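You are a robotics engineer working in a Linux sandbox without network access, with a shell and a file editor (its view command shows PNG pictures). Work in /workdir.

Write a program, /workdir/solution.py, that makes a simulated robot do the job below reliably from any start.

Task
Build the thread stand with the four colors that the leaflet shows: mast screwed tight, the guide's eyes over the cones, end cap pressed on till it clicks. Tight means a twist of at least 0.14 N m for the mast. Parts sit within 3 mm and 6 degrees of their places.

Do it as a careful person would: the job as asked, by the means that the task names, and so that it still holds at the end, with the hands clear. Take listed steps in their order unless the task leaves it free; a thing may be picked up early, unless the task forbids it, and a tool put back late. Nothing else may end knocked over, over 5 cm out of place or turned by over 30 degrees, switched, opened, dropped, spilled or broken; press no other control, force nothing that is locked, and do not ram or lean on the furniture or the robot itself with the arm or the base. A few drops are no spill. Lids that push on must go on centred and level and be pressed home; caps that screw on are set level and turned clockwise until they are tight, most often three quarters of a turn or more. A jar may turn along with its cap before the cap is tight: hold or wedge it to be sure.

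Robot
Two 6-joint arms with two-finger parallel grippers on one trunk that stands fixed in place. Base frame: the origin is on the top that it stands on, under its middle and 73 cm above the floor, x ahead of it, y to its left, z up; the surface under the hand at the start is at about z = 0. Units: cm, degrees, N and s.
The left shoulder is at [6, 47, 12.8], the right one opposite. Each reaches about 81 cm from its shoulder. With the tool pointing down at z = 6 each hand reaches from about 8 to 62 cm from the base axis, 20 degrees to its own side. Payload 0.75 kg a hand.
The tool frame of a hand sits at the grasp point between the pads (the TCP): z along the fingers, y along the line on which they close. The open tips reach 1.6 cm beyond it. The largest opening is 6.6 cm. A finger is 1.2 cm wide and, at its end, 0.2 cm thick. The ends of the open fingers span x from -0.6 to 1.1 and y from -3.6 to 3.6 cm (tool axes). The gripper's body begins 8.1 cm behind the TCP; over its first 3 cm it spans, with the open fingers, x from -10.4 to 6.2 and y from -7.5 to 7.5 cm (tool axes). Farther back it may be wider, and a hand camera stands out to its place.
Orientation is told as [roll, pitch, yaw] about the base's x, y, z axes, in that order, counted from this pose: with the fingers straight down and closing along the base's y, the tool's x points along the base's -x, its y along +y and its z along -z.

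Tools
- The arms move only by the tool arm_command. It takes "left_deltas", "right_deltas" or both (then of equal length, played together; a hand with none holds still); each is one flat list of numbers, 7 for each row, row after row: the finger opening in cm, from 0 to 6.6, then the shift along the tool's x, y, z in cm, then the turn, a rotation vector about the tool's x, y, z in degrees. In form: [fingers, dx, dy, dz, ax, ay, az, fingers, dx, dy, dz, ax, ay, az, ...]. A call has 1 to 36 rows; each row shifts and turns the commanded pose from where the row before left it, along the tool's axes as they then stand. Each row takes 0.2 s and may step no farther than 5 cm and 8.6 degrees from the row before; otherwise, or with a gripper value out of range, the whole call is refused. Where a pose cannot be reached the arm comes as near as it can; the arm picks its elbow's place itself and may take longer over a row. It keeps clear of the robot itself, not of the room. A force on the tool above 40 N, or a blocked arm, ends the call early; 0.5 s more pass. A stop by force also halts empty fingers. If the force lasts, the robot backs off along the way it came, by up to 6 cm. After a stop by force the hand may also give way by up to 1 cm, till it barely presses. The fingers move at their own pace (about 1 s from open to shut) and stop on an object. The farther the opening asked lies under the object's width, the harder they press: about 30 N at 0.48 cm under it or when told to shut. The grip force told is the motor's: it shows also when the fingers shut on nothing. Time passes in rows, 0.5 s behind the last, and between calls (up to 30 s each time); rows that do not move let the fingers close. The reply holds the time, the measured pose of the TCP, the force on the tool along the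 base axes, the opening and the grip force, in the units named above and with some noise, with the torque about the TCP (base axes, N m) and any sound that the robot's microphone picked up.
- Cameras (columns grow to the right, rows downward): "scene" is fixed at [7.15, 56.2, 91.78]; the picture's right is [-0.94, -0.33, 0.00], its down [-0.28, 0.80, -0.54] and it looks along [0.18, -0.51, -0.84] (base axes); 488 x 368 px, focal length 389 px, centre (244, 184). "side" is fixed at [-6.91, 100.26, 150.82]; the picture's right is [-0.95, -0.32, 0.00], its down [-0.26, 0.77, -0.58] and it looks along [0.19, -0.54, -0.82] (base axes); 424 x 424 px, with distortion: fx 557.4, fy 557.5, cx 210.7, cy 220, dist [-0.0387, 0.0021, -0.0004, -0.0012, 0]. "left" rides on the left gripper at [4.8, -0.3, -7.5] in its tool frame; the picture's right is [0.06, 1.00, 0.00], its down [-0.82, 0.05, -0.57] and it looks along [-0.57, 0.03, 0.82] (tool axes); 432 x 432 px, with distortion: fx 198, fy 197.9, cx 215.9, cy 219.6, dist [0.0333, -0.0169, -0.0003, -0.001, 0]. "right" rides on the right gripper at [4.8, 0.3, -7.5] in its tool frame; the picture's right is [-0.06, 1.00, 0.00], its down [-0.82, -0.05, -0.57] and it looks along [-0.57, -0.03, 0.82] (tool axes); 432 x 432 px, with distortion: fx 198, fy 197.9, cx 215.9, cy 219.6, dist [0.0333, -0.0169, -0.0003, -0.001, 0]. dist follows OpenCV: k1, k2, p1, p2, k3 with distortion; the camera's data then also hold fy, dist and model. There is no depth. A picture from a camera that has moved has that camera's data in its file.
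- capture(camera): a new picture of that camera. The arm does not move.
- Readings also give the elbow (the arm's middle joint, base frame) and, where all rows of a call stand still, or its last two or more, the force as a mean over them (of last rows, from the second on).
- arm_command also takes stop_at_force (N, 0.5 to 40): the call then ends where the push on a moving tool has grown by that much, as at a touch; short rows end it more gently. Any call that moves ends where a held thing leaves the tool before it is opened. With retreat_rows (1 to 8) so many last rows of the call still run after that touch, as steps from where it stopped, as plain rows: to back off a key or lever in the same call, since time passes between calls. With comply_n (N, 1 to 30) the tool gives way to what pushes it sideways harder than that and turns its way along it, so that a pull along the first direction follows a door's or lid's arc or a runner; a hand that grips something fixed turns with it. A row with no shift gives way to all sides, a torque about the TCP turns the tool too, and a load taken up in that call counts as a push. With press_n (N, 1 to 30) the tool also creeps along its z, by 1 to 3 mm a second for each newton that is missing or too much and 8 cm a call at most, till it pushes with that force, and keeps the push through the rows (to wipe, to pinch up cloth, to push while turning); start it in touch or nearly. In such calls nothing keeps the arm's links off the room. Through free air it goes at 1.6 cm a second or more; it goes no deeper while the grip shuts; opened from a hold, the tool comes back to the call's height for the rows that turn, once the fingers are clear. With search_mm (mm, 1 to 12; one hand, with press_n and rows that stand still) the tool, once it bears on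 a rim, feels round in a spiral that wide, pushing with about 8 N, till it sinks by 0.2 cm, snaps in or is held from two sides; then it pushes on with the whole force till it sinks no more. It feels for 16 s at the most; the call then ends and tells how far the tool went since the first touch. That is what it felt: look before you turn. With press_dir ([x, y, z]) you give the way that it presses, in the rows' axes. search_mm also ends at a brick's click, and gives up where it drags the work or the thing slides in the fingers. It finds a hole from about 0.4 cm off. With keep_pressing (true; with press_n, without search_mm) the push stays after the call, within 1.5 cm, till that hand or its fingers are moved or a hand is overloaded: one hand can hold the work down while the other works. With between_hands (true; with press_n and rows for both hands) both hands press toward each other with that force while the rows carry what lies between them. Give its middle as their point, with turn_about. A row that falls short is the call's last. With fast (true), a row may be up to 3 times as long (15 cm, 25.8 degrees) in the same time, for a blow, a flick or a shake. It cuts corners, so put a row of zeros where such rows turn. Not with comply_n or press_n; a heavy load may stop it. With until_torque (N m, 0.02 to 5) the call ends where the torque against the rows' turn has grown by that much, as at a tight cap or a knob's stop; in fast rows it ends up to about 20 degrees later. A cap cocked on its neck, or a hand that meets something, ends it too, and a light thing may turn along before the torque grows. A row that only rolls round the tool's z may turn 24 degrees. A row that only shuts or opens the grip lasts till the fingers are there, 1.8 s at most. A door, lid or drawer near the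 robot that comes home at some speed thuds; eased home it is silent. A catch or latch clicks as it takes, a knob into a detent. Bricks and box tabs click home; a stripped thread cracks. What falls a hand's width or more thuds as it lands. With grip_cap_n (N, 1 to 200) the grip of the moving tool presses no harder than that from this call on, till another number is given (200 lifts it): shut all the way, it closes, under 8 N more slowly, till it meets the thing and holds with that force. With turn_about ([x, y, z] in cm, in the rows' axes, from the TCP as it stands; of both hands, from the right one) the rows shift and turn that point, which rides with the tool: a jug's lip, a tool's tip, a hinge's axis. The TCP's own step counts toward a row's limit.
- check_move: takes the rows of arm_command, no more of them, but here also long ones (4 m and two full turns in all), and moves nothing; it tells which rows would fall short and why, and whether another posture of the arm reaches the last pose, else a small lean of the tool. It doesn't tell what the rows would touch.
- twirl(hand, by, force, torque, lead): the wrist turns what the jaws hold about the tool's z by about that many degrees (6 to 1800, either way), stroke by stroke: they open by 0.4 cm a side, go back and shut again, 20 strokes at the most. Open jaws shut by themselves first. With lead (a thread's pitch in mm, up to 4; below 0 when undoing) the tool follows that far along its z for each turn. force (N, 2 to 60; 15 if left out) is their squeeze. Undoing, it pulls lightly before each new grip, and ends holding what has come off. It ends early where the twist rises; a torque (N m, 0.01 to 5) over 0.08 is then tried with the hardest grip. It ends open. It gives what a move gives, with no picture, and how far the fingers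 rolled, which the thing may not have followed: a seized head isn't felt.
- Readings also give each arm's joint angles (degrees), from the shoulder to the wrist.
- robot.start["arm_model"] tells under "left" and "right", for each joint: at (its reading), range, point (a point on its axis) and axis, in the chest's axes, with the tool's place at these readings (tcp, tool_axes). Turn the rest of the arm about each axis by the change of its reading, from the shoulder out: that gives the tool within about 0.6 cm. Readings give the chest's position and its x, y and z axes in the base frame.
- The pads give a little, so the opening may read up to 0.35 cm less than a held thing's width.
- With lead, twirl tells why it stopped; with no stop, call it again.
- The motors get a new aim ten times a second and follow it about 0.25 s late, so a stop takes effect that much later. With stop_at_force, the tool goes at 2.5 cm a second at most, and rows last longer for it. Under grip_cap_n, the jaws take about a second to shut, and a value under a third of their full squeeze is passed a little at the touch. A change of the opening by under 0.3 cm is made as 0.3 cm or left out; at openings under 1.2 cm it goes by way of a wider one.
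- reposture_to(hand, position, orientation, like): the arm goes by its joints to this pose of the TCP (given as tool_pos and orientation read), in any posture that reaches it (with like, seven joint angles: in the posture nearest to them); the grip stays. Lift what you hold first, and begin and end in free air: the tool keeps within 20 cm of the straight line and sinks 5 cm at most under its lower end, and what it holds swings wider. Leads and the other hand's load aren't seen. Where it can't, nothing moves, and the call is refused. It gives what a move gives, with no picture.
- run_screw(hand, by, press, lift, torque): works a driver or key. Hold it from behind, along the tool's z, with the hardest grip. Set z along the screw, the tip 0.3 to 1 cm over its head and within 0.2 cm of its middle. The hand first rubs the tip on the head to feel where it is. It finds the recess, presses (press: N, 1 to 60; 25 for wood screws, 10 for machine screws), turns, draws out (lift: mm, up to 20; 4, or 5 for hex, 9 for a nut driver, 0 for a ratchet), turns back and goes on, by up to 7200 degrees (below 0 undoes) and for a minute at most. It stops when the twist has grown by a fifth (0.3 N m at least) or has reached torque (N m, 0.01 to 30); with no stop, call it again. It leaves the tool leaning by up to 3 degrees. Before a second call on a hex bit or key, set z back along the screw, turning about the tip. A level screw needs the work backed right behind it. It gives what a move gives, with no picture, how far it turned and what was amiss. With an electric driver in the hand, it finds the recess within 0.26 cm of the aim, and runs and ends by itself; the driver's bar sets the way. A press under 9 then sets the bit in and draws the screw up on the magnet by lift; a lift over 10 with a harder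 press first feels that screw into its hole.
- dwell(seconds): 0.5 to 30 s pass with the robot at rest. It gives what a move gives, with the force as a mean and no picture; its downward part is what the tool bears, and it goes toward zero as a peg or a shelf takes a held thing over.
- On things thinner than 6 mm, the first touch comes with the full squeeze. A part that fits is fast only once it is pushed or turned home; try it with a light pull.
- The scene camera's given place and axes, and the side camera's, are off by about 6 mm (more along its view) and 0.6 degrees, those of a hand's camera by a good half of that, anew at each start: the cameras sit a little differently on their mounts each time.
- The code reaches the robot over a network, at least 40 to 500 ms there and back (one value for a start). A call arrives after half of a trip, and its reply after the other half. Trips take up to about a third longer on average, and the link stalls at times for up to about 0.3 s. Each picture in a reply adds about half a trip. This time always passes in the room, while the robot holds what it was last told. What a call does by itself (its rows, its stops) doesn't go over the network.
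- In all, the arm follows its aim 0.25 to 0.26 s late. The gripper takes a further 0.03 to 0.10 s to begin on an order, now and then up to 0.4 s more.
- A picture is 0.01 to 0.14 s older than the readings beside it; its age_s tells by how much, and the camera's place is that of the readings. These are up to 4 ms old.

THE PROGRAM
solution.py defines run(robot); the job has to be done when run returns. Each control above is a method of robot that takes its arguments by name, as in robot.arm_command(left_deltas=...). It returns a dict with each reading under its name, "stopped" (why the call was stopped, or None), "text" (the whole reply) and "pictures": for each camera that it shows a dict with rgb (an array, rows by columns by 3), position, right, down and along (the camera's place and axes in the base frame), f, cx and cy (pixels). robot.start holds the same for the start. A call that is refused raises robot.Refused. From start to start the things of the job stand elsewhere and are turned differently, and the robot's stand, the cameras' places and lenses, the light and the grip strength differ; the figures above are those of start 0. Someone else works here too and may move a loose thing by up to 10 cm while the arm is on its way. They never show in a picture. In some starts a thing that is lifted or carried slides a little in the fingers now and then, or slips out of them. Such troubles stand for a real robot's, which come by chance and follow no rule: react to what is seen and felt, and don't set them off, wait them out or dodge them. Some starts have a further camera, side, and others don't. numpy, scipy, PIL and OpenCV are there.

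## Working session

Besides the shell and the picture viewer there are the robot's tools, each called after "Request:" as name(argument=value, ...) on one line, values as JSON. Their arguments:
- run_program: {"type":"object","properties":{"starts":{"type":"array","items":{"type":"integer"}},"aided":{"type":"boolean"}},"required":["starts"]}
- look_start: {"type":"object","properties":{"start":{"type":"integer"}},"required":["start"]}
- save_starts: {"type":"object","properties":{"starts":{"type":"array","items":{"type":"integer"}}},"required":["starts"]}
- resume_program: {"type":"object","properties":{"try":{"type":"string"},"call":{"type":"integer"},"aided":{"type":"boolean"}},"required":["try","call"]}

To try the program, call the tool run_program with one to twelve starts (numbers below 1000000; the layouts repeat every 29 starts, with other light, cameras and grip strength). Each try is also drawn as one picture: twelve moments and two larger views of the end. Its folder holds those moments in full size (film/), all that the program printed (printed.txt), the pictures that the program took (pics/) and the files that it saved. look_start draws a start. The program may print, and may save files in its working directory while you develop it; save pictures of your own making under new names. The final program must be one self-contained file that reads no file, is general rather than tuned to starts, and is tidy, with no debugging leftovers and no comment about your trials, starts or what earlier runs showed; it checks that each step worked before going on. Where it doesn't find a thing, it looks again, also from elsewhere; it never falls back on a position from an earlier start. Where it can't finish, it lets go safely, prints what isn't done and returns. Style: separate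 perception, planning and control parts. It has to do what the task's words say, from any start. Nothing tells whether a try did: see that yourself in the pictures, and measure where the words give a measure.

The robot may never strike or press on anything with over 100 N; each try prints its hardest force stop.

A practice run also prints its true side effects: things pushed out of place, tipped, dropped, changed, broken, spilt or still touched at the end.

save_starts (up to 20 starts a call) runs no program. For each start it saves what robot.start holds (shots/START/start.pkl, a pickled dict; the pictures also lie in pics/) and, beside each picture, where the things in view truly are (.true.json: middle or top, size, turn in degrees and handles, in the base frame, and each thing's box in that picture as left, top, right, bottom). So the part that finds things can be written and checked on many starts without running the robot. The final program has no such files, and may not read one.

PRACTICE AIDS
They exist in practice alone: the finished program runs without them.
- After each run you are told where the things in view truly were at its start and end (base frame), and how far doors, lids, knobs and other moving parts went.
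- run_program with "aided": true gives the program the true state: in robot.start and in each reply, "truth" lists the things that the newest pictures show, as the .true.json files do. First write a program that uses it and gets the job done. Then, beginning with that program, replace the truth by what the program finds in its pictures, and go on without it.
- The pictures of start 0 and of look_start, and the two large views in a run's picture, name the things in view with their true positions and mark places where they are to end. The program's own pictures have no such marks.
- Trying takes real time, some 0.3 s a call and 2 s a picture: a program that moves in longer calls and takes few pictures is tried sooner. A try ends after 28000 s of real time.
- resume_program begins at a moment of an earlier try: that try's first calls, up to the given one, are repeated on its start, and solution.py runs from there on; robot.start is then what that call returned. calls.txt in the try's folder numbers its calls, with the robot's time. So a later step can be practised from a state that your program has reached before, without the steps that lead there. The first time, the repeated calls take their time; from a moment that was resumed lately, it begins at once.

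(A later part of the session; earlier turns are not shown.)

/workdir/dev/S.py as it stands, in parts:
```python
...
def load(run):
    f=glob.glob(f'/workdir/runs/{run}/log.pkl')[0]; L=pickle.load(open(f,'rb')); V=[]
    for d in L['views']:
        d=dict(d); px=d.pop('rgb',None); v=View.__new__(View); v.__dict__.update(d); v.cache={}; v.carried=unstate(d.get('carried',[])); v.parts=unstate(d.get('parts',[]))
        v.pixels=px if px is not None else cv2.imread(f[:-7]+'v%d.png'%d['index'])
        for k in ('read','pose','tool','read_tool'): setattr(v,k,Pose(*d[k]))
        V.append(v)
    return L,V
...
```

View /workdir/check_208_hand.png

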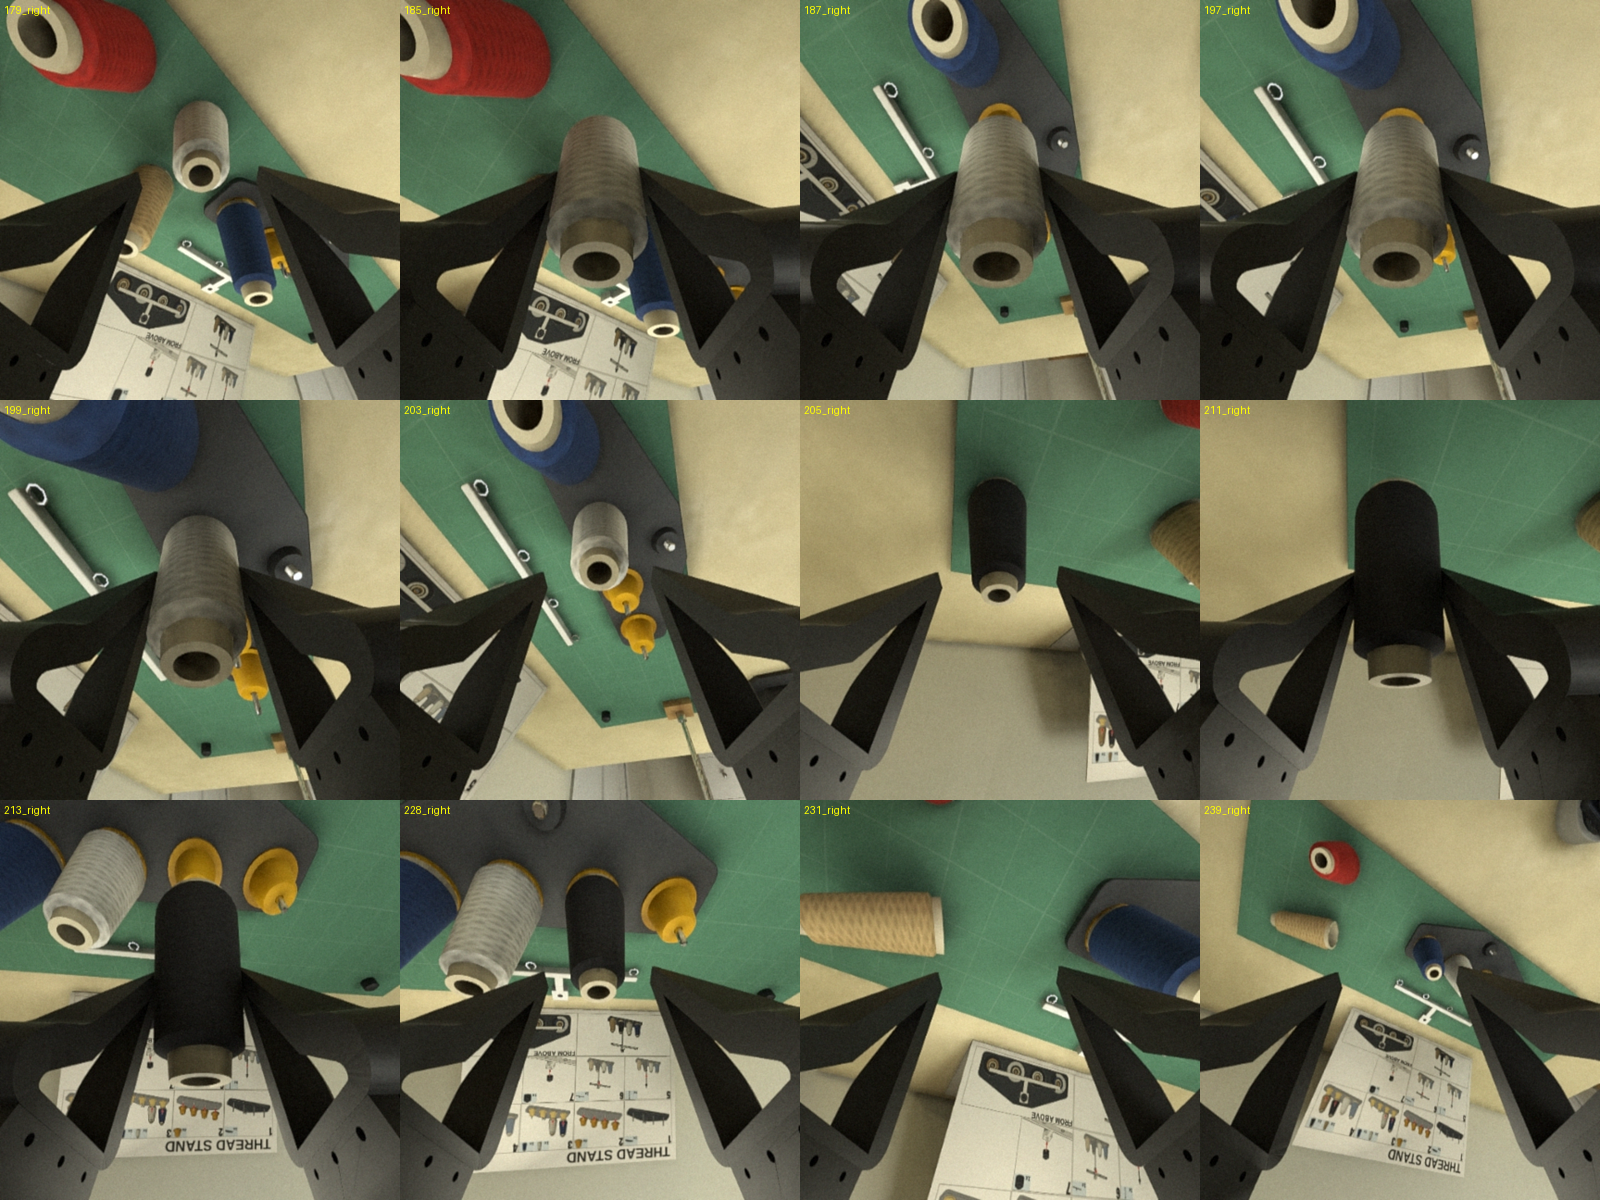

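View /workdir/runs/074_start209/film.png

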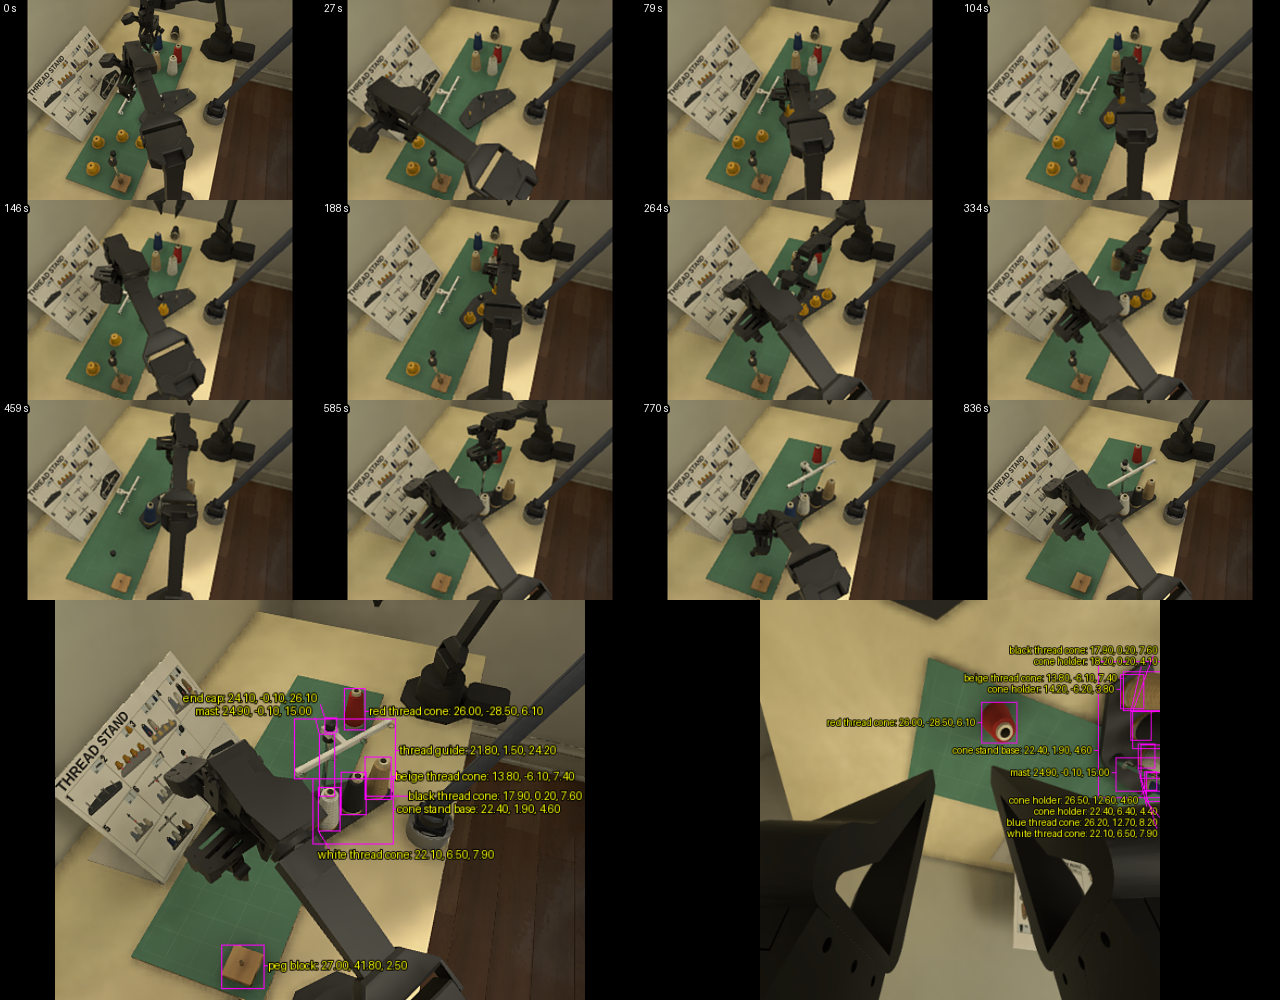

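View /workdir/runs/074_start216/film.png

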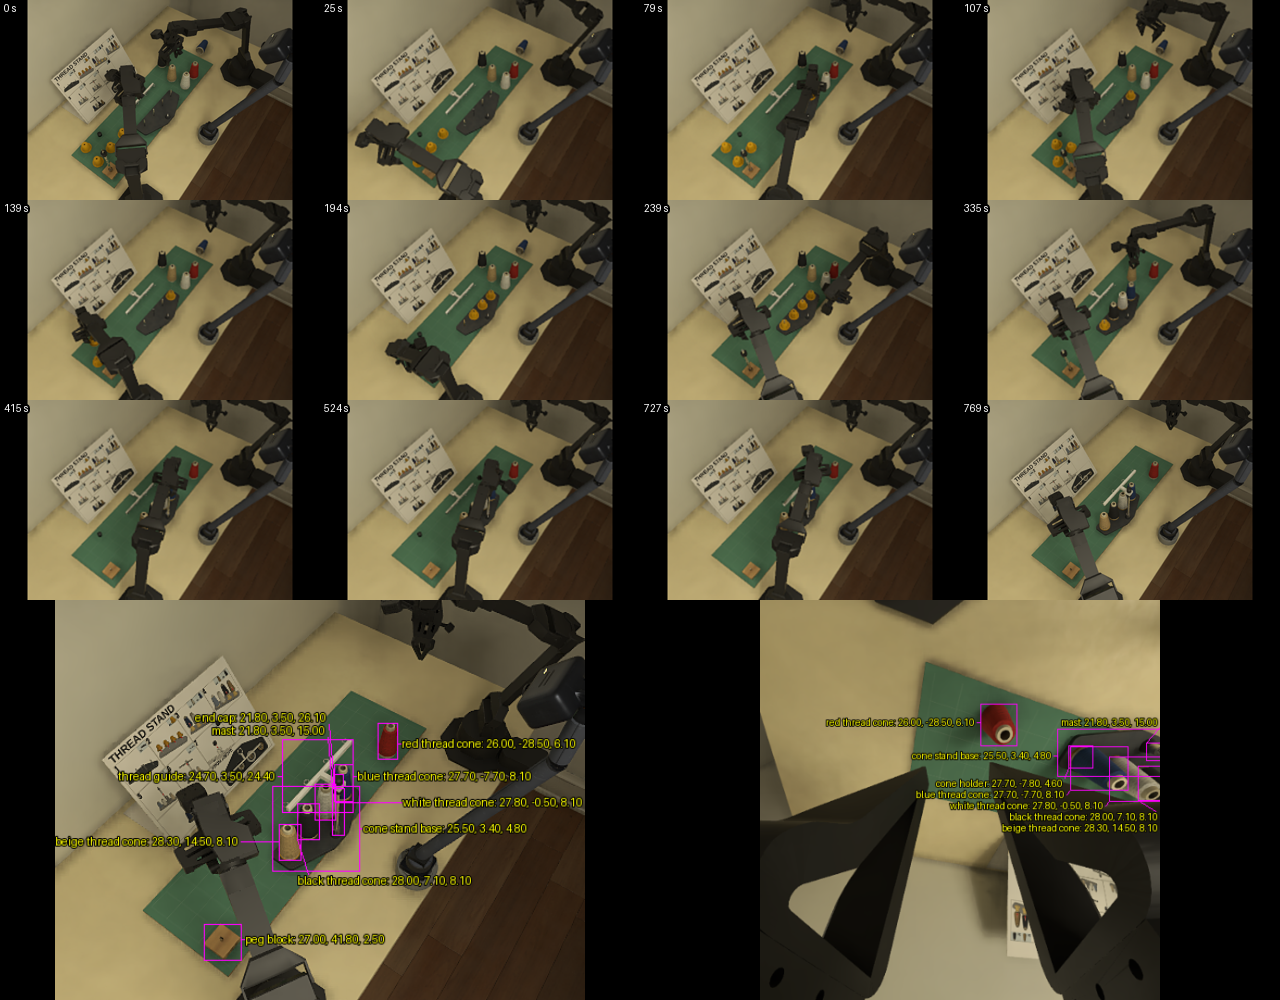

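```bash
cd /workdir && for n in 203 205 211 213 222 224 228 231; do python3 -c "
import json,sys
d=json.load(open('runs/074_start208/pics/${n}_right.json'))
print('$n',{k:d[k] for k in d if k in ('position','along','down')})"; done
cmp solution.py final_candidate4.py && cat > solution.py <<'EOF'
def run(robot):
    print("clock", robot.start.get("clock"), "right", robot.start.get("right_tool_pos"))
    for camera in ("scene", "side"):
        reply = robot.capture(camera=camera)
        for thing in reply.get("truth", []):
            if "cone" in str(thing) and "holder" not in str(thing):
                print(camera, thing)
EOF
ls src; grep -n "def travel\|def carry\|def go_over\|def fly\|CLEAR\|SAFE" final_candidate4.py | head -40
```

```text
203 {'position': [29.14, -6.21, 24.03], 'down': [0.3308, 0.7783, 0.5337], 'along': [0.1562, 0.5125, -0.8443]}
205 {'position': [29.06, -41.34, 19.07], 'down': [0.5962, 0.073, 0.7996], 'along': [0.7735, 0.2143, -0.5964]}
211 {'position': [31.18, -40.73, 17.67], 'down': [0.602, 0.065, 0.7958], 'along': [0.7751, 0.1919, -0.602]}
213 {'position': [23.44, 4.46, 24.13], 'down': [0.6284, 0.0594, 0.7756], 'along': [0.7698, 0.0959, -0.6311]}
222 {'position': [23.42, 4.39, 20.7], 'down': [0.6138, 0.0538, 0.7877], 'along': [0.7826, 0.09, -0.616]}
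224 {'position': [23.55, 4.39, 15.56], 'down': [0.6107, 0.0367, 0.7911], 'along': [0.7862, 0.0921, -0.6111]}
228 {'position': [21.59, 4.11, 21.28], 'down': [0.6102, 0.0354, 0.7915], 'along': [0.7856, 0.1021, -0.6103]}
231 {'position': [30.88, -21.99, 22.31], 'down': [0.7772, 0.3134, 0.5456], 'along': [0.4879, 0.2476, -0.8371]}
00_head.py
10_geometry.py
20_models.py
30_camera.py
40_fit.py
50_find.py
55_room.py
60_space.py
65_plan.py
70_control.py
80_worker.py
85_job.py
90_run.py
1331:CLEARANCE = 0.8  # of a hand at work
1407:    def best(self, options, rise, limit=np.inf, clearance=CLEARANCE):
1490:        spare, self.clearance = (1.1, 0.25) if snug else (2.1, CLEARANCE)
1812:        return not shift.any() or all(q is not None and space.gap(q) > CLEARANCE for q in ways)
2024:    def travel(self, arm, pose):
```

Request:
resume_program(try="074_start208", call=197, aided=true)

```text
start 208: the program ran to its end; ended at 288 s after 2 calls; force stops 0; side effects: none; picture: runs/075_start208/film.png
truly, at the start (base frame, cm): cone stand base middle [27.3, 2.3, 4.8], turned 92.0 degrees; cone holder middle [36.2, 44.4, 3.0], turned 6.0 degrees; cone holder middle [26.0, 32.8, 3.0], turned -90.0 degrees; cone holder middle [34.8, 24.0, 3.0], turned -90.0 degrees; cone holder middle [44.2, 26.0, 3.0], turned -127.0 degrees; blue thread cone middle [43.2, -24.9, 6.1], turned 41.0 degrees; white thread cone middle [26.0, -19.5, 6.1], turned -90.0 degrees; black thread cone middle [37.8, -38.8, 6.1], turned 123.0 degrees; beige thread cone middle [35.0, -19.5, 6.1], turned -90.0 degrees; thread guide middle [43.2, 2.0, 1.6], turned -90.0 degrees; mast middle [27.0, 41.8, 13.8], turned -90.0 degrees; end cap middle [43.9, 39.5, 1.9], turned -49.0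 degrees; green work board middle [34.5, 2.0, 0.5], turned -90.0 degrees; red thread cone middle [26.0, -28.5, 6.1], turned -90.0 degrees; leaflet middle [62.6, 5.2, 13.3], turned -89.0 degrees; peg block middle [27.0, 41.8, 2.5], turned -90.0 degrees
truly, at the end (base frame, cm): cone stand base middle [27.3, 2.3, 4.8], turned 92.0 degrees; cone holder middle [29.5, 13.7, 4.6], turned 67.0 degrees; cone holder middle [29.7, 6.1, 4.6], turned -94.0 degrees; cone holder middle [30.2, -8.9, 4.6], turned -103.0 degrees; cone holder middle [30.0, -1.4, 4.6], turned -170.0 degrees; blue thread cone middle [30.2, -8.9, 8.1], turned 95.0 degrees; white thread cone middle [30.0, -1.5, 8.1], turned -65.0 degrees; black thread cone middle [29.8, 6.2, 8.1], turned 116.0 degrees; beige thread cone middle [35.0, -19.5, 6.1], turned -90.0 degrees; thread guide middle [43.2, 2.0, 1.6], turned -90.0 degrees; mast middle [27.0, 41.8, 13.8], turned -90.0 degrees; end cap middle [43.9, 39.5, 1.9], turned -49.0 degrees; green work board middle [34.5, 2.0, 0.5], turned -90.0 degrees; peg block middle [27.0, 41.8, 2.5], turned -90.0 degrees; leaflet middle [62.6, 5.2, 13.3], turned -89.0 degrees; red thread cone middle [26.0, -28.5, 6.1], turned -90.0 degrees
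clock 287.6 right [28.3, 4.97, 15.65]
scene {'name': 'cone stand base', 'centre': [27.3, 2.3, 4.8], 'size': [30.0, 11.8, 7.8], 'yaw': 92.0, 'tilt': 0, 'foot_top_z': [0.9, 8.7]}
scene {'name': 'blue thread cone', 'centre': [30.2, -8.9, 8.1], 'size': [5.6, 5.3, 10.4], 'yaw': 95.0, 'tilt': 0, 'foot_top_z': [2.9, 13.3]}
scene {'name': 'white thread cone', 'centre': [30.0, -1.5, 8.1], 'size': [5.6, 5.3, 10.4], 'yaw': -65.0, 'tilt': 0, 'foot_top_z': [2.9, 13.3]}
scene {'name': 'black thread cone', 'centre': [29.8, 6.2, 8.1], 'size': [5.6, 5.3, 10.4], 'yaw': 116.0, 'tilt': 0, 'foot_top_z': [2.9, 13.3]}
scene {'name': 'beige thread cone', 'centre': [35.0, -19.5, 6.1], 'size': [5.6, 5.3, 10.4], 'yaw': -90.0, 'tilt': 0, 'foot_top_z': [0.9, 11.3]}
scene {'name': 'red thread cone', 'centre': [26.0, -28.5, 6.1], 'size': [5.6, 5.3, 10.4], 'yaw': -90.0, 'tilt': 0, 'foot_top_z': [0.9, 11.3]}
side {'name': 'cone stand base', 'centre': [27.3, 2.3, 4.8], 'size': [30.0, 11.8, 7.8], 'yaw': 92.0, 'tilt': 0, 'foot_top_z': [0.9, 8.7]}
side {'name': 'blue thread cone', 'centre': [30.2, -8.9, 8.1], 'size': [5.6, 5.3, 10.4], 'yaw': 95.0, 'tilt': 0, 'foot_top_z': [2.9, 13.3]}
side {'name': 'white thread cone', 'centre': [30.0, -1.5, 8.1], 'size': [5.6, 5.3, 10.4], 'yaw': -65.0, 'tilt': 0, 'foot_top_z': [2.9, 13.3]}
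side {'name': 'black thread cone', 'centre': [29.8, 6.2, 8.1], 'size': [5.6, 5.3, 10.4], 'yaw': 116.0, 'tilt': 0, 'foot_top_z': [2.9, 13.3]}
side {'name': 'beige thread cone', 'centre': [35.0, -19.5, 6.1], 'size': [5.6, 5.3, 10.4], 'yaw': -90.0, 'tilt': 0, 'foot_top_z': [0.9, 11.3]}
side {'name': 'red thread cone', 'centre': [26.0, -28.5, 6.1], 'size': [5.6, 5.3, 10.4], 'yaw': -90.0, 'tilt': 0, 'foot_top_z': [0.9, 11.3]}
```

Request:
resume_program(try="074_start208", call=198, aided=true)

```text
start 208: the program ran to its end; ended at 292 s after 2 calls; force stops 0; side effects: none; picture: runs/076_start208/film.png
truly, at the start (base frame, cm): cone stand base middle [27.3, 2.3, 4.8], turned 92.0 degrees; cone holder middle [36.2, 44.4, 3.0], turned 6.0 degrees; cone holder middle [26.0, 32.8, 3.0], turned -90.0 degrees; cone holder middle [34.8, 24.0, 3.0], turned -90.0 degrees; cone holder middle [44.2, 26.0, 3.0], turned -127.0 degrees; blue thread cone middle [43.2, -24.9, 6.1], turned 41.0 degrees; white thread cone middle [26.0, -19.5, 6.1], turned -90.0 degrees; black thread cone middle [37.8, -38.8, 6.1], turned 123.0 degrees; beige thread cone middle [35.0, -19.5, 6.1], turned -90.0 degrees; thread guide middle [43.2, 2.0, 1.6], turned -90.0 degrees; mast middle [27.0, 41.8, 13.8], turned -90.0 degrees; end cap middle [43.9, 39.5, 1.9], turned -49.0 degrees; green work board middle [34.5, 2.0, 0.5], turned -90.0 degrees; red thread cone middle [26.0, -28.5, 6.1], turned -90.0 degrees; leaflet middle [62.6, 5.2, 13.3], turned -89.0 degrees; peg block middle [27.0, 41.8, 2.5], turned -90.0 degrees
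truly, at the end (base frame, cm): cone stand base middle [27.3, 2.3, 4.8], turned 92.0 degrees; cone holder middle [29.5, 13.7, 4.6], turned 67.0 degrees; cone holder middle [29.7, 6.1, 4.6], turned -94.0 degrees; cone holder middle [30.2, -8.9, 4.6], turned -103.0 degrees; cone holder middle [30.0, -1.4, 4.6], turned -170.0 degrees; blue thread cone middle [30.2, -8.9, 8.1], turned 95.0 degrees; white thread cone middle [30.0, -1.5, 8.1], turned -65.0 degrees; black thread cone middle [29.8, 6.2, 8.1], turned 116.0 degrees; beige thread cone middle [38.5, -30.7, 3.1], turned 179.0 degrees; thread guide middle [43.2, 2.0, 1.6], turned -90.0 degrees; mast middle [27.0, 41.8, 13.8], turned -90.0 degrees; end cap middle [43.9, 39.5, 1.9], turned -49.0 degrees; red thread cone middle [26.0, -28.5, 6.1], turned -90.0 degrees; green work board middle [34.5, 2.0, 0.5], turned -90.0 degrees; peg block middle [27.0, 41.8, 2.5], turned -90.0 degrees; leaflet middle [62.6, 5.2, 13.3], turned -89.0 degrees
clock 291.7 right [34.88, -19.91, 14.76]
scene {'name': 'cone stand base', 'centre': [27.3, 2.3, 4.8], 'size': [30.0, 11.8, 7.8], 'yaw': 92.0, 'tilt': 0, 'foot_top_z': [0.9, 8.7]}
scene {'name': 'blue thread cone', 'centre': [30.2, -8.9, 8.1], 'size': [5.6, 5.3, 10.4], 'yaw': 95.0, 'tilt': 0, 'foot_top_z': [2.9, 13.3]}
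scene {'name': 'white thread cone', 'centre': [30.0, -1.5, 8.1], 'size': [5.6, 5.3, 10.4], 'yaw': -65.0, 'tilt': 0, 'foot_top_z': [2.9, 13.3]}
scene {'name': 'black thread cone', 'centre': [29.8, 6.2, 8.1], 'size': [5.6, 5.3, 10.4], 'yaw': 116.0, 'tilt': 0, 'foot_top_z': [2.9, 13.3]}
scene {'name': 'beige thread cone', 'centre': [38.5, -30.7, 3.1], 'size': [5.6, 5.3, 10.4], 'yaw': 179.0, 'tilt': 96, 'foot_top_z': [-0.9, 7.1]}
scene {'name': 'red thread cone', 'centre': [26.0, -28.5, 6.1], 'size': [5.6, 5.3, 10.4], 'yaw': -90.0, 'tilt': 0, 'foot_top_z': [0.9, 11.3]}
side {'name': 'cone stand base', 'centre': [27.3, 2.3, 4.8], 'size': [30.0, 11.8, 7.8], 'yaw': 92.0, 'tilt': 0, 'foot_top_z': [0.9, 8.7]}
side {'name': 'blue thread cone', 'centre': [30.2, -8.9, 8.1], 'size': [5.6, 5.3, 10.4], 'yaw': 95.0, 'tilt': 0, 'foot_top_z': [2.9, 13.3]}
side {'name': 'white thread cone', 'centre': [30.0, -1.5, 8.1], 'size': [5.6, 5.3, 10.4], 'yaw': -65.0, 'tilt': 0, 'foot_top_z': [2.9, 13.3]}
side {'name': 'black thread cone', 'centre': [29.8, 6.2, 8.1], 'size': [5.6, 5.3, 10.4], 'yaw': 116.0, 'tilt': 0, 'foot_top_z': [2.9, 13.3]}
side {'name': 'beige thread cone', 'centre': [38.5, -30.7, 3.1], 'size': [5.6, 5.3, 10.4], 'yaw': 179.0, 'tilt': 96, 'foot_top_z': [-0.9, 7.1]}
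side {'name': 'red thread cone', 'centre': [26.0, -28.5, 6.1], 'size': [5.6, 5.3, 10.4], 'yaw': -90.0, 'tilt': 0, 'foot_top_z': [0.9, 11.3]}
```

```bash
cd /workdir && sed -n 1325,1480p final_candidate4.py
```

```text
# ======================================================================================
# Planning: postures and free paths
# ======================================================================================
EASY_POSTURE = np.array([[-150, 150], [-95, 64], [20, 170], [-130, 130], [14, 118], [-165, 165]])
POSTURE_MARGIN = np.array([6, 6, 12, 6, 6, 6])
BACK_OFF = 6.0
CLEARANCE = 0.8  # of a hand at work


def segment_distance(points, a, b):
    along = np.clip((points - a) @ (b - a) / ((b - a) @ (b - a)), 0, 1)
    return np.linalg.norm(points - a - along[:, None] * (b - a), axis=1).min(initial=99.0)


def strain(q):
    """How awkward a posture is: a stretched elbow, a twisted or straight wrist and joints near their limits."""
    spare = np.minimum(q - EASY_POSTURE[:, 0], EASY_POSTURE[:, 1] - q) / POSTURE_MARGIN
    return ((max(0, 45 - q[2]) / 10) ** 2 + (q[3] / 45) ** 2 + (max(0, 30 - q[4]) / 8) ** 2 + (q[5] / 110) ** 2
            + 16 * max(0, 1 - spare.min()) ** 2)


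def joint_distance(a, b):
    """About how far, in cm, the hand goes between two postures."""
    return np.abs((b - a) * [0.9, 0.9, 0.7, 0.35, 0.4, 0.25]).max(-1)


def joint_path(corners):
    steps = [np.linspace(a, b, int(joint_distance(a, b) / 1.2) + 2)[1:] for a, b in zip(corners, corners[1:])]
    return np.vstack([corners[0]] + steps)


def joint_steps(path, parts):
    """A path with each of its steps cut into parts."""
    return np.vstack([np.linspace(a, b, parts, endpoint=False) for a, b in zip(path, path[1:])])


class Space:
    """The room as one arm meets it, with what that arm carries."""

    def __init__(self, room, arm, opening, load=None, ignore=None, extra=()):
        self.arm, self.board, self.load, self.leaflets = arm, room.board, load, room.all(LEAFLET)
        clouds = [part.pose(part.shape.cloud) for part in room.others(ignore) if part.shape is not LEAFLET]
        points = np.vstack([TRUNK.cloud[::3], *extra, *clouds])
        self.obstacles, self.tall = np.vstack([points, ARM_FOOT + arm.chain.shoulder]), points[points[:, 2] > 9]
        self.fingers = finger_shape(round(opening, 1))

    def posture(self, pose):
        """Joint angles for a tool pose, or None where it isn't in easy reach."""
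        q = self.arm.solve(pose)
        if q is None or (q < EASY_POSTURE[:, 0]).any() or (q > EASY_POSTURE[:, 1]).any():
            return None
        return q

    def gap(self, q, low=False):
        """The least distance of arm and load from anything. If `low`, the fingers may skim what is under them."""
        tool, joints = self.arm.place(q)
        body, fingers = tool(HAND_BODY.corners), tool(self.fingers.corners)
        hand = np.vstack([body, fingers])
        local = tool.local(self.obstacles)
        skim = (fingers[:, 2] - ground_height(self.board, fingers)).min()
        beside = local[self.obstacles[:, 2] > fingers[:, 2].min() - 0.1] if low else local
        gaps = [HAND_BODY.distance(local), self.fingers.distance(beside) + 0.6 * low,
                (body[:, 2] - ground_height(self.board, body)).min(), 6.0 if low and skim > 0 else skim,
                flat_distance(tool.p, joints[1]) - 12, ([68, 88] - np.abs(hand[:, :2])).min(),
                segment_distance(self.tall, joints[3], joints[4]) - 4.5,
                segment_distance(self.tall, joints[2], joints[3]) - 3.5,
                segment_distance(self.tall, joints[1], joints[2]) - 3.5]
        if self.load:
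            pose = tool @ self.load.pose
            corners = pose(self.load.shape.corners[::4])
            hand = np.vstack([hand, corners])
            gaps += [self.load.shape.distance(pose.local(self.obstacles)),
                     (corners[:, 2] - ground_height(self.board, corners)).min()]
        return min(gaps + [LEAFLET.distance(leaflet.pose.local(hand)) - 0.5 for leaflet in self.leaflets])

    def backed(self, pose, distance=BACK_OFF):
        """A tool pose drawn back along the fingers, leaning outward as far as it takes to reach it; or None."""
        back = pose @ Pose((0, 0, -distance))
        outward = cross(unit((pose.p - self.arm.chain.shoulder) * [1, 1, 0]), UP)
        options = (back.turned(outward * lean) for lean in range(0, 21, 4))
        return next((option for option in options if self.posture(option) is not None), None)

    def best(self, options, rise, limit=np.inf, clearance=CLEARANCE):
        """Of (cost, tool pose) options to work at and `rise` (a vector) above, the least awkward: (cost, pose)."""
        rated = []
        for cost, pose in options:
            top = self.posture(pose.shifted(rise))
            q = None if top is None else self.posture(pose)
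            if q is not None:
                rated.append((cost + max(strain(q), strain(top)), pose, q, top))
        best = (limit, None)
        for cost, pose, q, top in sorted(rated, key=lambda option: option[0]):
            if cost >= best[0]:
                break
            gap = self.gap(q, low=True)
            back = self.backed(pose) if gap > clearance else None
            if back:
                gap = min([gap] + [self.gap(way, low=True) for way in (top, (q + top) / 2, self.posture(back))])
                if gap > clearance and cost + max(0, 3 - gap) ** 2 < best[0]:
                    best = (cost + max(0, 3 - gap) ** 2, pose)
        return best if best[1] else (np.inf, None)

    def drawn_in(self, pose, distances):
        """A tool pose drawn toward the shoulder by the first of these distances that brings it in reach; or None."""
        inward = unit((self.arm.chain.shoulder - pose.p) * [1, 1, 0])
        options = (pose.shifted(inward * distance) for distance in distances)
        return next((option for option in options if self.posture(option) is not None), None)

    def _waypoints(self, start, goal):
        """Postures over both ends and scattered about the way between them."""
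        poses = [self.drawn_in(self.arm.place(end)[0].raised(height), range(0, 18, 3))
                 for end in (start, goal) for height in (4, 8, 13, 19, 26)]
        chance = np.random.default_rng(0)
        for share in np.linspace(0, 1, 90):
            pose = self.arm.place(start + share * (goal - start))[0]
            if self.load is not None and self.load.shape in (MAST, GUIDE):
                pose = Pose(pose.p, swing((pose @ self.load.pose).axis, UP) @ pose.R)
            poses.append(pose.shifted(chance.uniform((-18, -18, -2), (18, 18, 14))))
        return [q for q in map(self.posture, filter(None, poses)) if q is not None]

    def route(self, start, goal, clearance):
        """A short path between two postures that keeps a clearance, less only near its ends; or None."""
        ends = [min(clearance, self.gap(q)) - 0.15 for q in (start, goal)]

        def clear(q):
            ramps = (end + 0.1 * clearance * max(0, joint_distance(at, q) - 5) for end, at in zip(ends, (start, goal)))
            return self.gap(q) >= min(clearance, *ramps)

        def free(a, b):
            return all(clear(q) for q in np.random.default_rng(0).permutation(joint_path([a, b])))

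        if free(start, goal):
            return joint_path([start, goal])
        nodes = np.array([start, goal] + [q for q in self._waypoints(start, goal) if clear(q)])
        lengths, checked = joint_distance(nodes[:, None], nodes[None]) + 6.0, set()
        while True:
            before, order = dijkstra(lengths, indices=1, return_predecessors=True)[1], [0]
            if before[0] < 0:
                return None
            while order[-1] != 1:
                order.append(before[order[-1]])
            for a, b in zip(order, order[1:]):
                if (a, b) not in checked and not free(nodes[a], nodes[b]):
                    lengths[a, b] = lengths[b, a] = 0
                    break
                checked.add((a, b))
            else:
                return joint_path(nodes[order])


# ======================================================================================
# Planning: steps, holds and relays
# ======================================================================================
LIFT = 4.0
HOVER = 1.6
```

```bash
cd /workdir && sed -n 2015,2140p final_candidate4.py
```

```text
    """Single moves of the hands among the parts."""

    def __init__(self, robot):
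        self.hands = Hands(robot)
        self.arms, self.room = self.hands.arms, Room(self.hands.calibration)

    def space(self, arm):
        return Space(self.room, arm, max(arm.grip, arm.opening), arm.load, extra=[self.hands.other(arm).cloud()])

    def travel(self, arm, pose):
        space, goal = self.space(arm), pose and arm.solve(pose)
        if goal is not None and space.gap(goal, low=True) > 0.3:
            for clearance, speed in ((3.5, 3.6), (1.5, 2.2)):
                path = space.route(arm.q, goal, clearance)
                if path is not None:
                    self.hands.follow({arm: path}, speed)
                    return
        raise Blocked(f"there is no free way for the {arm.hand} hand")

    def slide(self, arm, *poses, speed=2.0, free=True):
        """Moves along straight lines."""
        path = [arm.line(start, goal) for start, goal in zip((arm.pose,) + poses, poses)]
        self.hands.follow({arm: np.vstack(path)}, speed, free)

    def settle(self, arm, pose, tolerance):
        """Brings the fingers to where a pose has them, within a tolerance sideways."""
        for _ in range(4):
            miss = pose.p - arm.pose.p
            if np.hypot(*miss[:2]) < tolerance and abs(miss[2]) < 0.2:
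                return
            self.hands.nudge(arm, miss, (0, 0, 0))

    def park(self, arm):
        spots, space = [mirrored(arm, spot) for spot in PARKING], self.space(arm)
        if min(np.linalg.norm(arm.pose.p - spot.p) for spot in spots) > 2:
            self.travel(arm, max(spots, key=lambda spot: min(space.gap(arm.solve(spot)), 4.0)))

    def back_off(self, arm):
        space = self.space(arm)
        pose = space.backed(arm.pose) or space.backed(arm.pose, BACK_OFF / 2)
        if pose:
            self.slide(arm, pose, speed=1.6, free=False)
            arm.resume()

    def look(self, arm):
        view = self.hands.look(arm)
        if arm.load:
            if arm.opening < EMPTY:
                raise Trouble(f"the {arm.load.shape.name} has slipped out of the fingers")
            if fit_load(view, arm.load, self.room.parts):
                arm.width = arm.opening
            arm.load.doubted = abs(arm.opening - arm.width) > 0.15 or arm.load.unseen > 1 or barely_held(arm.load)
        self.room.check(view)
        return view

    def sweep(self, arms, spots, shift, take):
        """Pictures from survey poses, which lie above everything on the table."""
        views = []
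        for spot in spots:
            self.hands.follow({arm: joint_path([arm.q, arm.solve(mirrored(arm, spot, shift))]) for arm in arms}, 4.2)
            views += [take(arm) for arm in arms]
        return views

    def first_survey(self):
        """Looks over the table, calibrates the arms on the board and finds the parts."""
        hands, calibration = self.hands, self.hands.calibration
        views = [hands.picture(arm) for arm in self.arms]
        hands.follow({arm: joint_path([arm.q, arm.q - [0, 10, 0, 0, 0, 0]]) for arm in self.arms})
        for shift in ((0, 0, 0), (2, 0, 2), (-2, 0, 1)):
            views += self.sweep(self.arms, INNER_SURVEY, np.array(shift), hands.picture)
            calibration.seed_board(views)
            views += self.sweep(self.arms, OUTER_SURVEY, shift + self.board_shift(), hands.picture)
            if calibration.solve(views) > 0.9:
                self.room.take_stock(views)
                return views
        raise Trouble("the arms can't be calibrated on the board")

    def board_shift(self):
        return np.array([0.0, np.clip(self.room.board.p[1], -10, 10), 0.0])

    def survey(self, turn, step=None):
        """Looks over the table again with the empty hands, from other places for each turn."""
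        arms = [arm for arm in self.arms if not arm.load]
        shift = np.array([(0, 0, 2), (3, 0, 2), (-2, 0, 3)][turn % 3])
        for arm in sorted(self.arms, key=lambda arm: abs(arm.pose.p[1])):
            self.park(arm)
        for arm in arms:
            arm.grip = FULL_OPENING
            self.travel(arm, mirrored(arm, INNER_SURVEY[0], shift))
        views = self.sweep(arms, INNER_SURVEY, shift, self.hands.look)
        views += self.sweep(arms, OUTER_SURVEY, shift + self.board_shift(), self.hands.look)
        self.room.take_stock(views, [arm.load.shape for arm in self.arms if arm.load], step)
        return views

    def inspect(self, part):
        """Tells from close by, and from several sides, how a small part lies."""
        arm = min(self.arms, key=lambda arm: flat_distance(arm.chain.shoulder, part.middle))
        self.park(self.hands.other(arm))
        arm.grip, views = FULL_OPENING, []
        for pose in side_views(self.space(arm), part.middle):
            self.travel(arm, pose)
            views.append(self.look(arm))
        floor = np.r_[part.middle[:2], ground_height(self.room.board, part.middle)]
        self.room.parts.remove(part)
        guessed = [part.pose] + [pose.shifted(floor) for pose in rest_poses(part.shape)]
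        fit = fit_resting(views, part.shape, guessed, self.room)
        if not fit.holds():
            raise Trouble(f"the {part.shape.name} is not where it was")
        part.pose = fit.pose
        self.room.parts.append(part)

    def pick(self, part, arm, hold, tool, lift):
        """Picks a part up, unless a last look shows that it has to be planned anew."""
        self.park(self.hands.other(arm))
        arm.grip, before = hold.wide, part.pose
        self.travel(arm, self.space(arm).backed(tool))
        views = [self.look(arm)]
        if not self.room.refit(part, views) and filling(views, part.shape, part.pose, self.room.others(part))[1] < 0.45:
            raise Trouble(f"the {part.shape.name} is not where it was")
        planned, tool = tool, part.pose @ before.inverse() @ tool
        if np.linalg.norm(tool.p - planned.p) > 1.0:
            return
        self.slide(arm, tool @ Pose((0, 0, -0.5)))
        self.settle(arm, tool, 0.18)
        self.hands.set_grip(arm, 0)
        if abs(arm.opening - hold.width) > 0.7:
```

```bash
cd /workdir && cat > solution.py <<'EOF'
def run(robot):
    print({k: robot.start[k] for k in robot.start if k.startswith("right_") or k == "stopped"})
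    print(robot.start.get("text"))
EOF
grep -n "^class Chain" -A48 final_candidate4.py | head -90; grep -n "def follow" -A42 final_candidate4.py; grep -n "^class Arm" -A50 final_candidate4.py
```

```text
132:class Chain:
133-    """Kinematics of one arm in the frame of its readings."""
134-    JOINTS = [0, 1, 3, 4, 5, 6]
135-
136-    def __init__(self, start, hand):
137-        model = start["arm_model"][hand]
138-        chest = Pose(start["chest position"], np.array(start["chest axes"]).T)
139-        self.home = np.array(model["at"])[self.JOINTS]
140-        self.limits = np.array(model["range"])[self.JOINTS]
141-        self.points = chest(np.array(model["point"])[self.JOINTS])
142-        self.axes = unit(np.array(model["axis"])[self.JOINTS] @ chest.R.T)
143-        u, _, vt = np.linalg.svd(np.array(model["tool_axes"]).T)
144-        self.tool = chest @ Pose(model["tcp"], u @ vt)
145-        self.shoulder = self.points[1]
146-        self.wrist = self.tool.local(self.points[4])
147-
148-    @staticmethod
149-    def screws(axes, points, angles):
150-        """The motion made by turning about each axis in turn, and the axes as it leaves them."""
151-        R, p = np.eye(3), np.zeros(3)
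152-        new_axes, new_points = np.empty((6, 3)), np.empty((6, 3))
153-        for j in range(6):
154-            new_axes[j], new_points[j] = R @ axes[j], R @ points[j] + p
155-            turn = rot(axes[j] * angles[j])
156-            p, R = p + R @ (points[j] - turn @ points[j]), R @ turn
157-        return Pose(p, R), new_axes, new_points
158-
159-    def forward(self, q):
160-        motion, axes, points = self.screws(self.axes, self.points, q - self.home)
161-        return motion @ self.tool, axes, points
162-
163-    def inverse(self, pose):
164-        """Joint angles for a tool pose (elbow up, wrist not flipped), or None if it is too far."""
165-        waist, lift, bend, twist, pitch, roll = self.axes
166-        upper, fore = self.points[2] - self.shoulder, self.points[4] - self.points[2]
167-        goal = pose(self.wrist) - self.shoulder
168-        cosine = (goal @ goal - upper @ upper - fore @ fore) / (2 * np.sqrt((upper @ upper) * (fore @ fore)))
169-        if abs(cosine) >= 1:
170-            return None
171-        turn = np.zeros(6)
172-        bent, pitched = angle_about(bend, upper, fore), angle_about(pitch, twist, roll)
173-        turn[0] = angle_about(waist, upper + fore, goal)
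174-        turn[2] = np.sign(bent) * np.degrees(np.arccos(cosine)) - bent
175-        turn[1] = angle_about(lift, upper + rot(bend * turn[2]) @ fore, rot(-waist * turn[0]) @ goal)
176-        rest = (rot(waist * turn[0]) @ rot(lift * turn[1]) @ rot(bend * turn[2])).T @ pose.R @ self.tool.R.T
177-        turn[4] = np.sign(pitched) * angle_between(twist, rest @ roll) - pitched
178-        turn[3] = angle_about(twist, rot(pitch * turn[4]) @ roll, rest @ roll)
179-        turn[5] = angle_about(roll, pitch, (rot(twist * turn[3]) @ rot(pitch * turn[4])).T @ rest @ pitch)
180-        return wrap(self.home + turn)
1962:    def follow(self, paths, speed=3.5, free=True, **options):
1963-        """Moves arms along paths of true postures. `free` tells that nothing is in the way."""
1964-        stopped = self.send({arm: arm.rows(arm.paced(path, speed)) for arm, path in paths.items()}, **options)
1965-        if free and not stopped:
1966-            for arm in paths:
1967-                arm.resume()
1968-        return stopped
1969-
1970-    def set_grip(self, arm, opening, **options):
1971-        arm.grip = float(np.clip(opening, 0, FULL_OPENING))
1972-        self.send({arm: arm.still(2)}, **options)
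1973-
1974-    def relax(self, arm, low=False):
1975-        """Takes out of the command whatever pushes on the work, so that nothing springs on release.
1976-        If `low`, shoulder and elbow are left at the low end of their play, so that the hand can't rise."""
1977-        arm.way = np.array([0.0, 1.0, 1.0, 0.0, 0.0, 0.0]) * low
1978-        self.send({arm: arm.rows([arm.q]) + arm.still()})
1979-
1980-    def nudge(self, arm, shift, point):
1981-        """A small step of a point of the tool. It goes most of the way sideways, so as not to overshoot."""
1982-        q, arm.way = arm.q, arm.way * (arm.FINE > 0)
1983-        self.follow({arm: np.array([q, q + arm.steer(q, point) @ (shift * [0.8, 0.8, 1.0])])})
1984-
1985-    def picture(self, arm):
1986-        picture = self.robot.capture(camera=arm.hand)["pictures"][arm.hand]
1987-        view = View(picture, arm.hand, arm.read_q, arm.read, arm.opening)
1988-        self.gains[arm.hand] = view.balance(self.gains[arm.hand])
1989-        return view
1990-
1991-    def look(self, arm):
1992-        view = self.picture(arm)
1993-        self.calibration.add(view)
1994-        return view
1995-
1996-
1997-# ======================================================================================
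1998-# Control: looking, picking and placing
1999-# ======================================================================================
2000-# Tool poses (x, y, z, yaw, lean) of the left hand, mirrored for the right one, that overlook the table.
2001-INNER_SURVEY = [(27, 17, 30, -35, 0), (31, 19, 30, -80, -12), (30, 24, 30, 100, 0)]
2002-OUTER_SURVEY = [(26, 20, 30, 10, 15), (35, 30, 30, -20, -7), (36, 38, 31, 80, -5), (30, 47, 31, 30, -10),
2003-                (38, 50, 30, -70, 12)]
2004-PARKING = [(25, 36, 33, -20, 0), (24, 28, 35, -35, 0), (30, 44, 35, -10, 0), (32, 32, 38, -25, 0)]
1829:class Arm:
1830-    """One arm. Its joints trail their commands by a sag and by a play that follows the last move."""
1831-    SAG = np.array([0.0, -0.88, -0.45, 0.0, 0.0, 0.0])
1832-    PLAY = np.array([0.16, 0.75, 0.38, 0.17, 0.17, 0.16])
1833-    FINE = np.array([0.0, 0.3, 0.3, 1.0, 1.0, 0.0])  # how fit each joint is for small steps
1834-    STIFFNESS = np.array([43.0, 265.0, 227.0, 10.4, 37.0, 10.4])  # N m a radian
1835-
1836-    def __init__(self, hand, calibration):
1837-        self.hand, self.calibration, self.chain = hand, calibration, calibration.chains[hand]
1838-        self.way, self.aim = np.zeros(6), None
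1839-        self.grip, self.load, self.width = FULL_OPENING, None, None
1840-
1841-    def note(self, reply):
1842-        turn = Rotation.from_euler("xyz", reply[self.hand + "_orientation"], degrees=True).as_matrix()
1843-        self.read = Pose(reply[self.hand + "_tool_pos"], turn @ TOOL_DOWN)
1844-        self.opening = reply[self.hand + "_opening"]
1845-        self.force = np.array(reply[self.hand + "_contact_force"])
1846-        self.torque = np.array(reply[self.hand + "_torque"])
1847-        joints, finer = np.array(reply[self.hand + "_joint angles"])[Chain.JOINTS], self.chain.inverse(self.read)
1848-        self.read_q = finer if finer is not None and np.abs(finer - joints).max() < 2 else joints
1849-
1850-    def resume(self):
1851-        """Takes the command to be where a free arm's would be."""
1852-        self.aim = self.read_q + self.SAG + self.way * self.PLAY
1853-
1854-    @property
1855-    def q(self):
1856-        return self.read_q + self.calibration.offsets(self.hand, self.read_q)
1857-
1858-    @property
1859-    def pose(self):
1860-        return self.place(self.q)[0]
1861-
1862-    def place(self, q):
1863-        """The true tool pose and a point on each joint's axis, for true joint angles."""
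1864-        tool, _, joints = self.chain.forward(q)
1865-        return tool.shifted(self.calibration.shift(self.hand)), joints
1866-
1867-    def solve(self, pose):
1868-        return self.chain.inverse(pose.shifted(-self.calibration.shift(self.hand)))
1869-
1870-    def line(self, start, goal):
1871-        """Postures along a straight line between two tool poses."""
1872-        count = int(max(np.linalg.norm(goal.p - start.p), np.linalg.norm(rotvec(start.R.T @ goal.R)) / 4) / 1.5) + 2
1873-        path = [self.solve(start.toward(goal, share)) for share in np.linspace(0, 1, count)]
1874-        if any(q is None for q in path):
1875-            raise Trouble("a place is out of reach")
1876-        return np.array(path)
1877-
1878-    def steer(self, q, point):
1879-        """The joints' steps for each cm that a point of the tool is to go along x, y and z."""
```

Request:
resume_program(try="074_start208", call=196)

```text
start 208: the program ran to its end; ended at 288 s after 0 calls; force stops 0; side effects: none; picture: runs/077_start208/film.png
truly, at the start (base frame, cm): cone stand base middle [27.3, 2.3, 4.8], turned 92.0 degrees; cone holder middle [36.2, 44.4, 3.0], turned 6.0 degrees; cone holder middle [26.0, 32.8, 3.0], turned -90.0 degrees; cone holder middle [34.8, 24.0, 3.0], turned -90.0 degrees; cone holder middle [44.2, 26.0, 3.0], turned -127.0 degrees; blue thread cone middle [43.2, -24.9, 6.1], turned 41.0 degrees; white thread cone middle [26.0, -19.5, 6.1], turned -90.0 degrees; black thread cone middle [37.8, -38.8, 6.1], turned 123.0 degrees; beige thread cone middle [35.0, -19.5, 6.1], turned -90.0 degrees; thread guide middle [43.2, 2.0, 1.6], turned -90.0 degrees; mast middle [27.0, 41.8, 13.8], turned -90.0 degrees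; end cap middle [43.9, 39.5, 1.9], turned -49.0 degrees; green work board middle [34.5, 2.0, 0.5], turned -90.0 degrees; red thread cone middle [26.0, -28.5, 6.1], turned -90.0 degrees; leaflet middle [62.6, 5.2, 13.3], turned -89.0 degrees; peg block middle [27.0, 41.8, 2.5], turned -90.0 degrees
truly, at the end (base frame, cm): cone stand base middle [27.3, 2.3, 4.8], turned 92.0 degrees; cone holder middle [29.5, 13.7, 4.6], turned 67.0 degrees; cone holder middle [29.7, 6.1, 4.6], turned -94.0 degrees; cone holder middle [30.2, -8.9, 4.6], turned -103.0 degrees; cone holder middle [30.0, -1.4, 4.6], turned -170.0 degrees; blue thread cone middle [30.2, -8.9, 8.1], turned 95.0 degrees; white thread cone middle [30.0, -1.5, 8.1], turned -65.0 degrees; black thread cone middle [29.8, 6.2, 8.1], turned 116.0 degrees; beige thread cone middle [35.0, -19.5, 6.1], turned -90.0 degrees; thread guide middle [43.2, 2.0, 1.6], turned -90.0 degrees; mast middle [27.0, 41.8, 13.8], turned -90.0 degrees; end cap middle [43.9, 39.5, 1.9], turned -49.0 degrees; green work board middle [34.5, 2.0, 0.5], turned -90.0 degrees; peg block middle [27.0, 41.8, 2.5], turned -90.0 degrees; leaflet middle [62.6, 5.2, 13.3], turned -89.0 degrees; red thread cone middle [26.0, -28.5, 6.1], turned -90.0 degrees
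{'stopped': None, 'right_tool_pos': [28.28, 4.99, 15.65], 'right_orientation': [1.0, -17.4, 8.9], 'right_contact_force': [1.3, 2.1, -3.8], 'right_torque': [0.14, -0.08, 0.04], 'right_opening': 5.77, 'right_gripper_force': 0.1, 'right_joint angles': [72.0, 38.7, 0.0, 47.0, -15.0, 85.5, 63.0], 'right_elbow': [13.21, -24.7, 32.5]}
clock: 287.4
left_tool_pos: [24.44, 35.74, 33.96]
left_orientation: [-1.4, -0.6, -20.8]
left_contact_force: [0.6, 0.2, 0.1]
left_torque: [0.0, 0.02, 0.02]
left_opening: 5.28
left_gripper_force: 0.0
left_joint angles: [30.2, -23.5, 0.0, 91.5, 1.4, 111.2, 9.9]
left_elbow: [0.41, 50.31, 42.69]
right_tool_pos: [28.28, 4.99, 15.65]
right_orientation: [1.0, -17.4, 8.9]
right_contact_force: [1.3, 2.1, -3.8]
right_torque: [0.14, -0.08, 0.04]
right_opening: 5.77
right_gripper_force: 0.1
right_joint angles: [72.0, 38.7, 0.0, 47.0, -15.0, 85.5, 63.0]
right_elbow: [13.21, -24.7, 32.5]
right joints allow a turn about the tool's z of: [110.0, -230.0]
chest position: [-0.0, -0.01, 12.8]
chest axes: [[1.0, 0.0, 0.0], [0.0, 1.0, 0.0], [0.0, 0.0, 1.0]]
```

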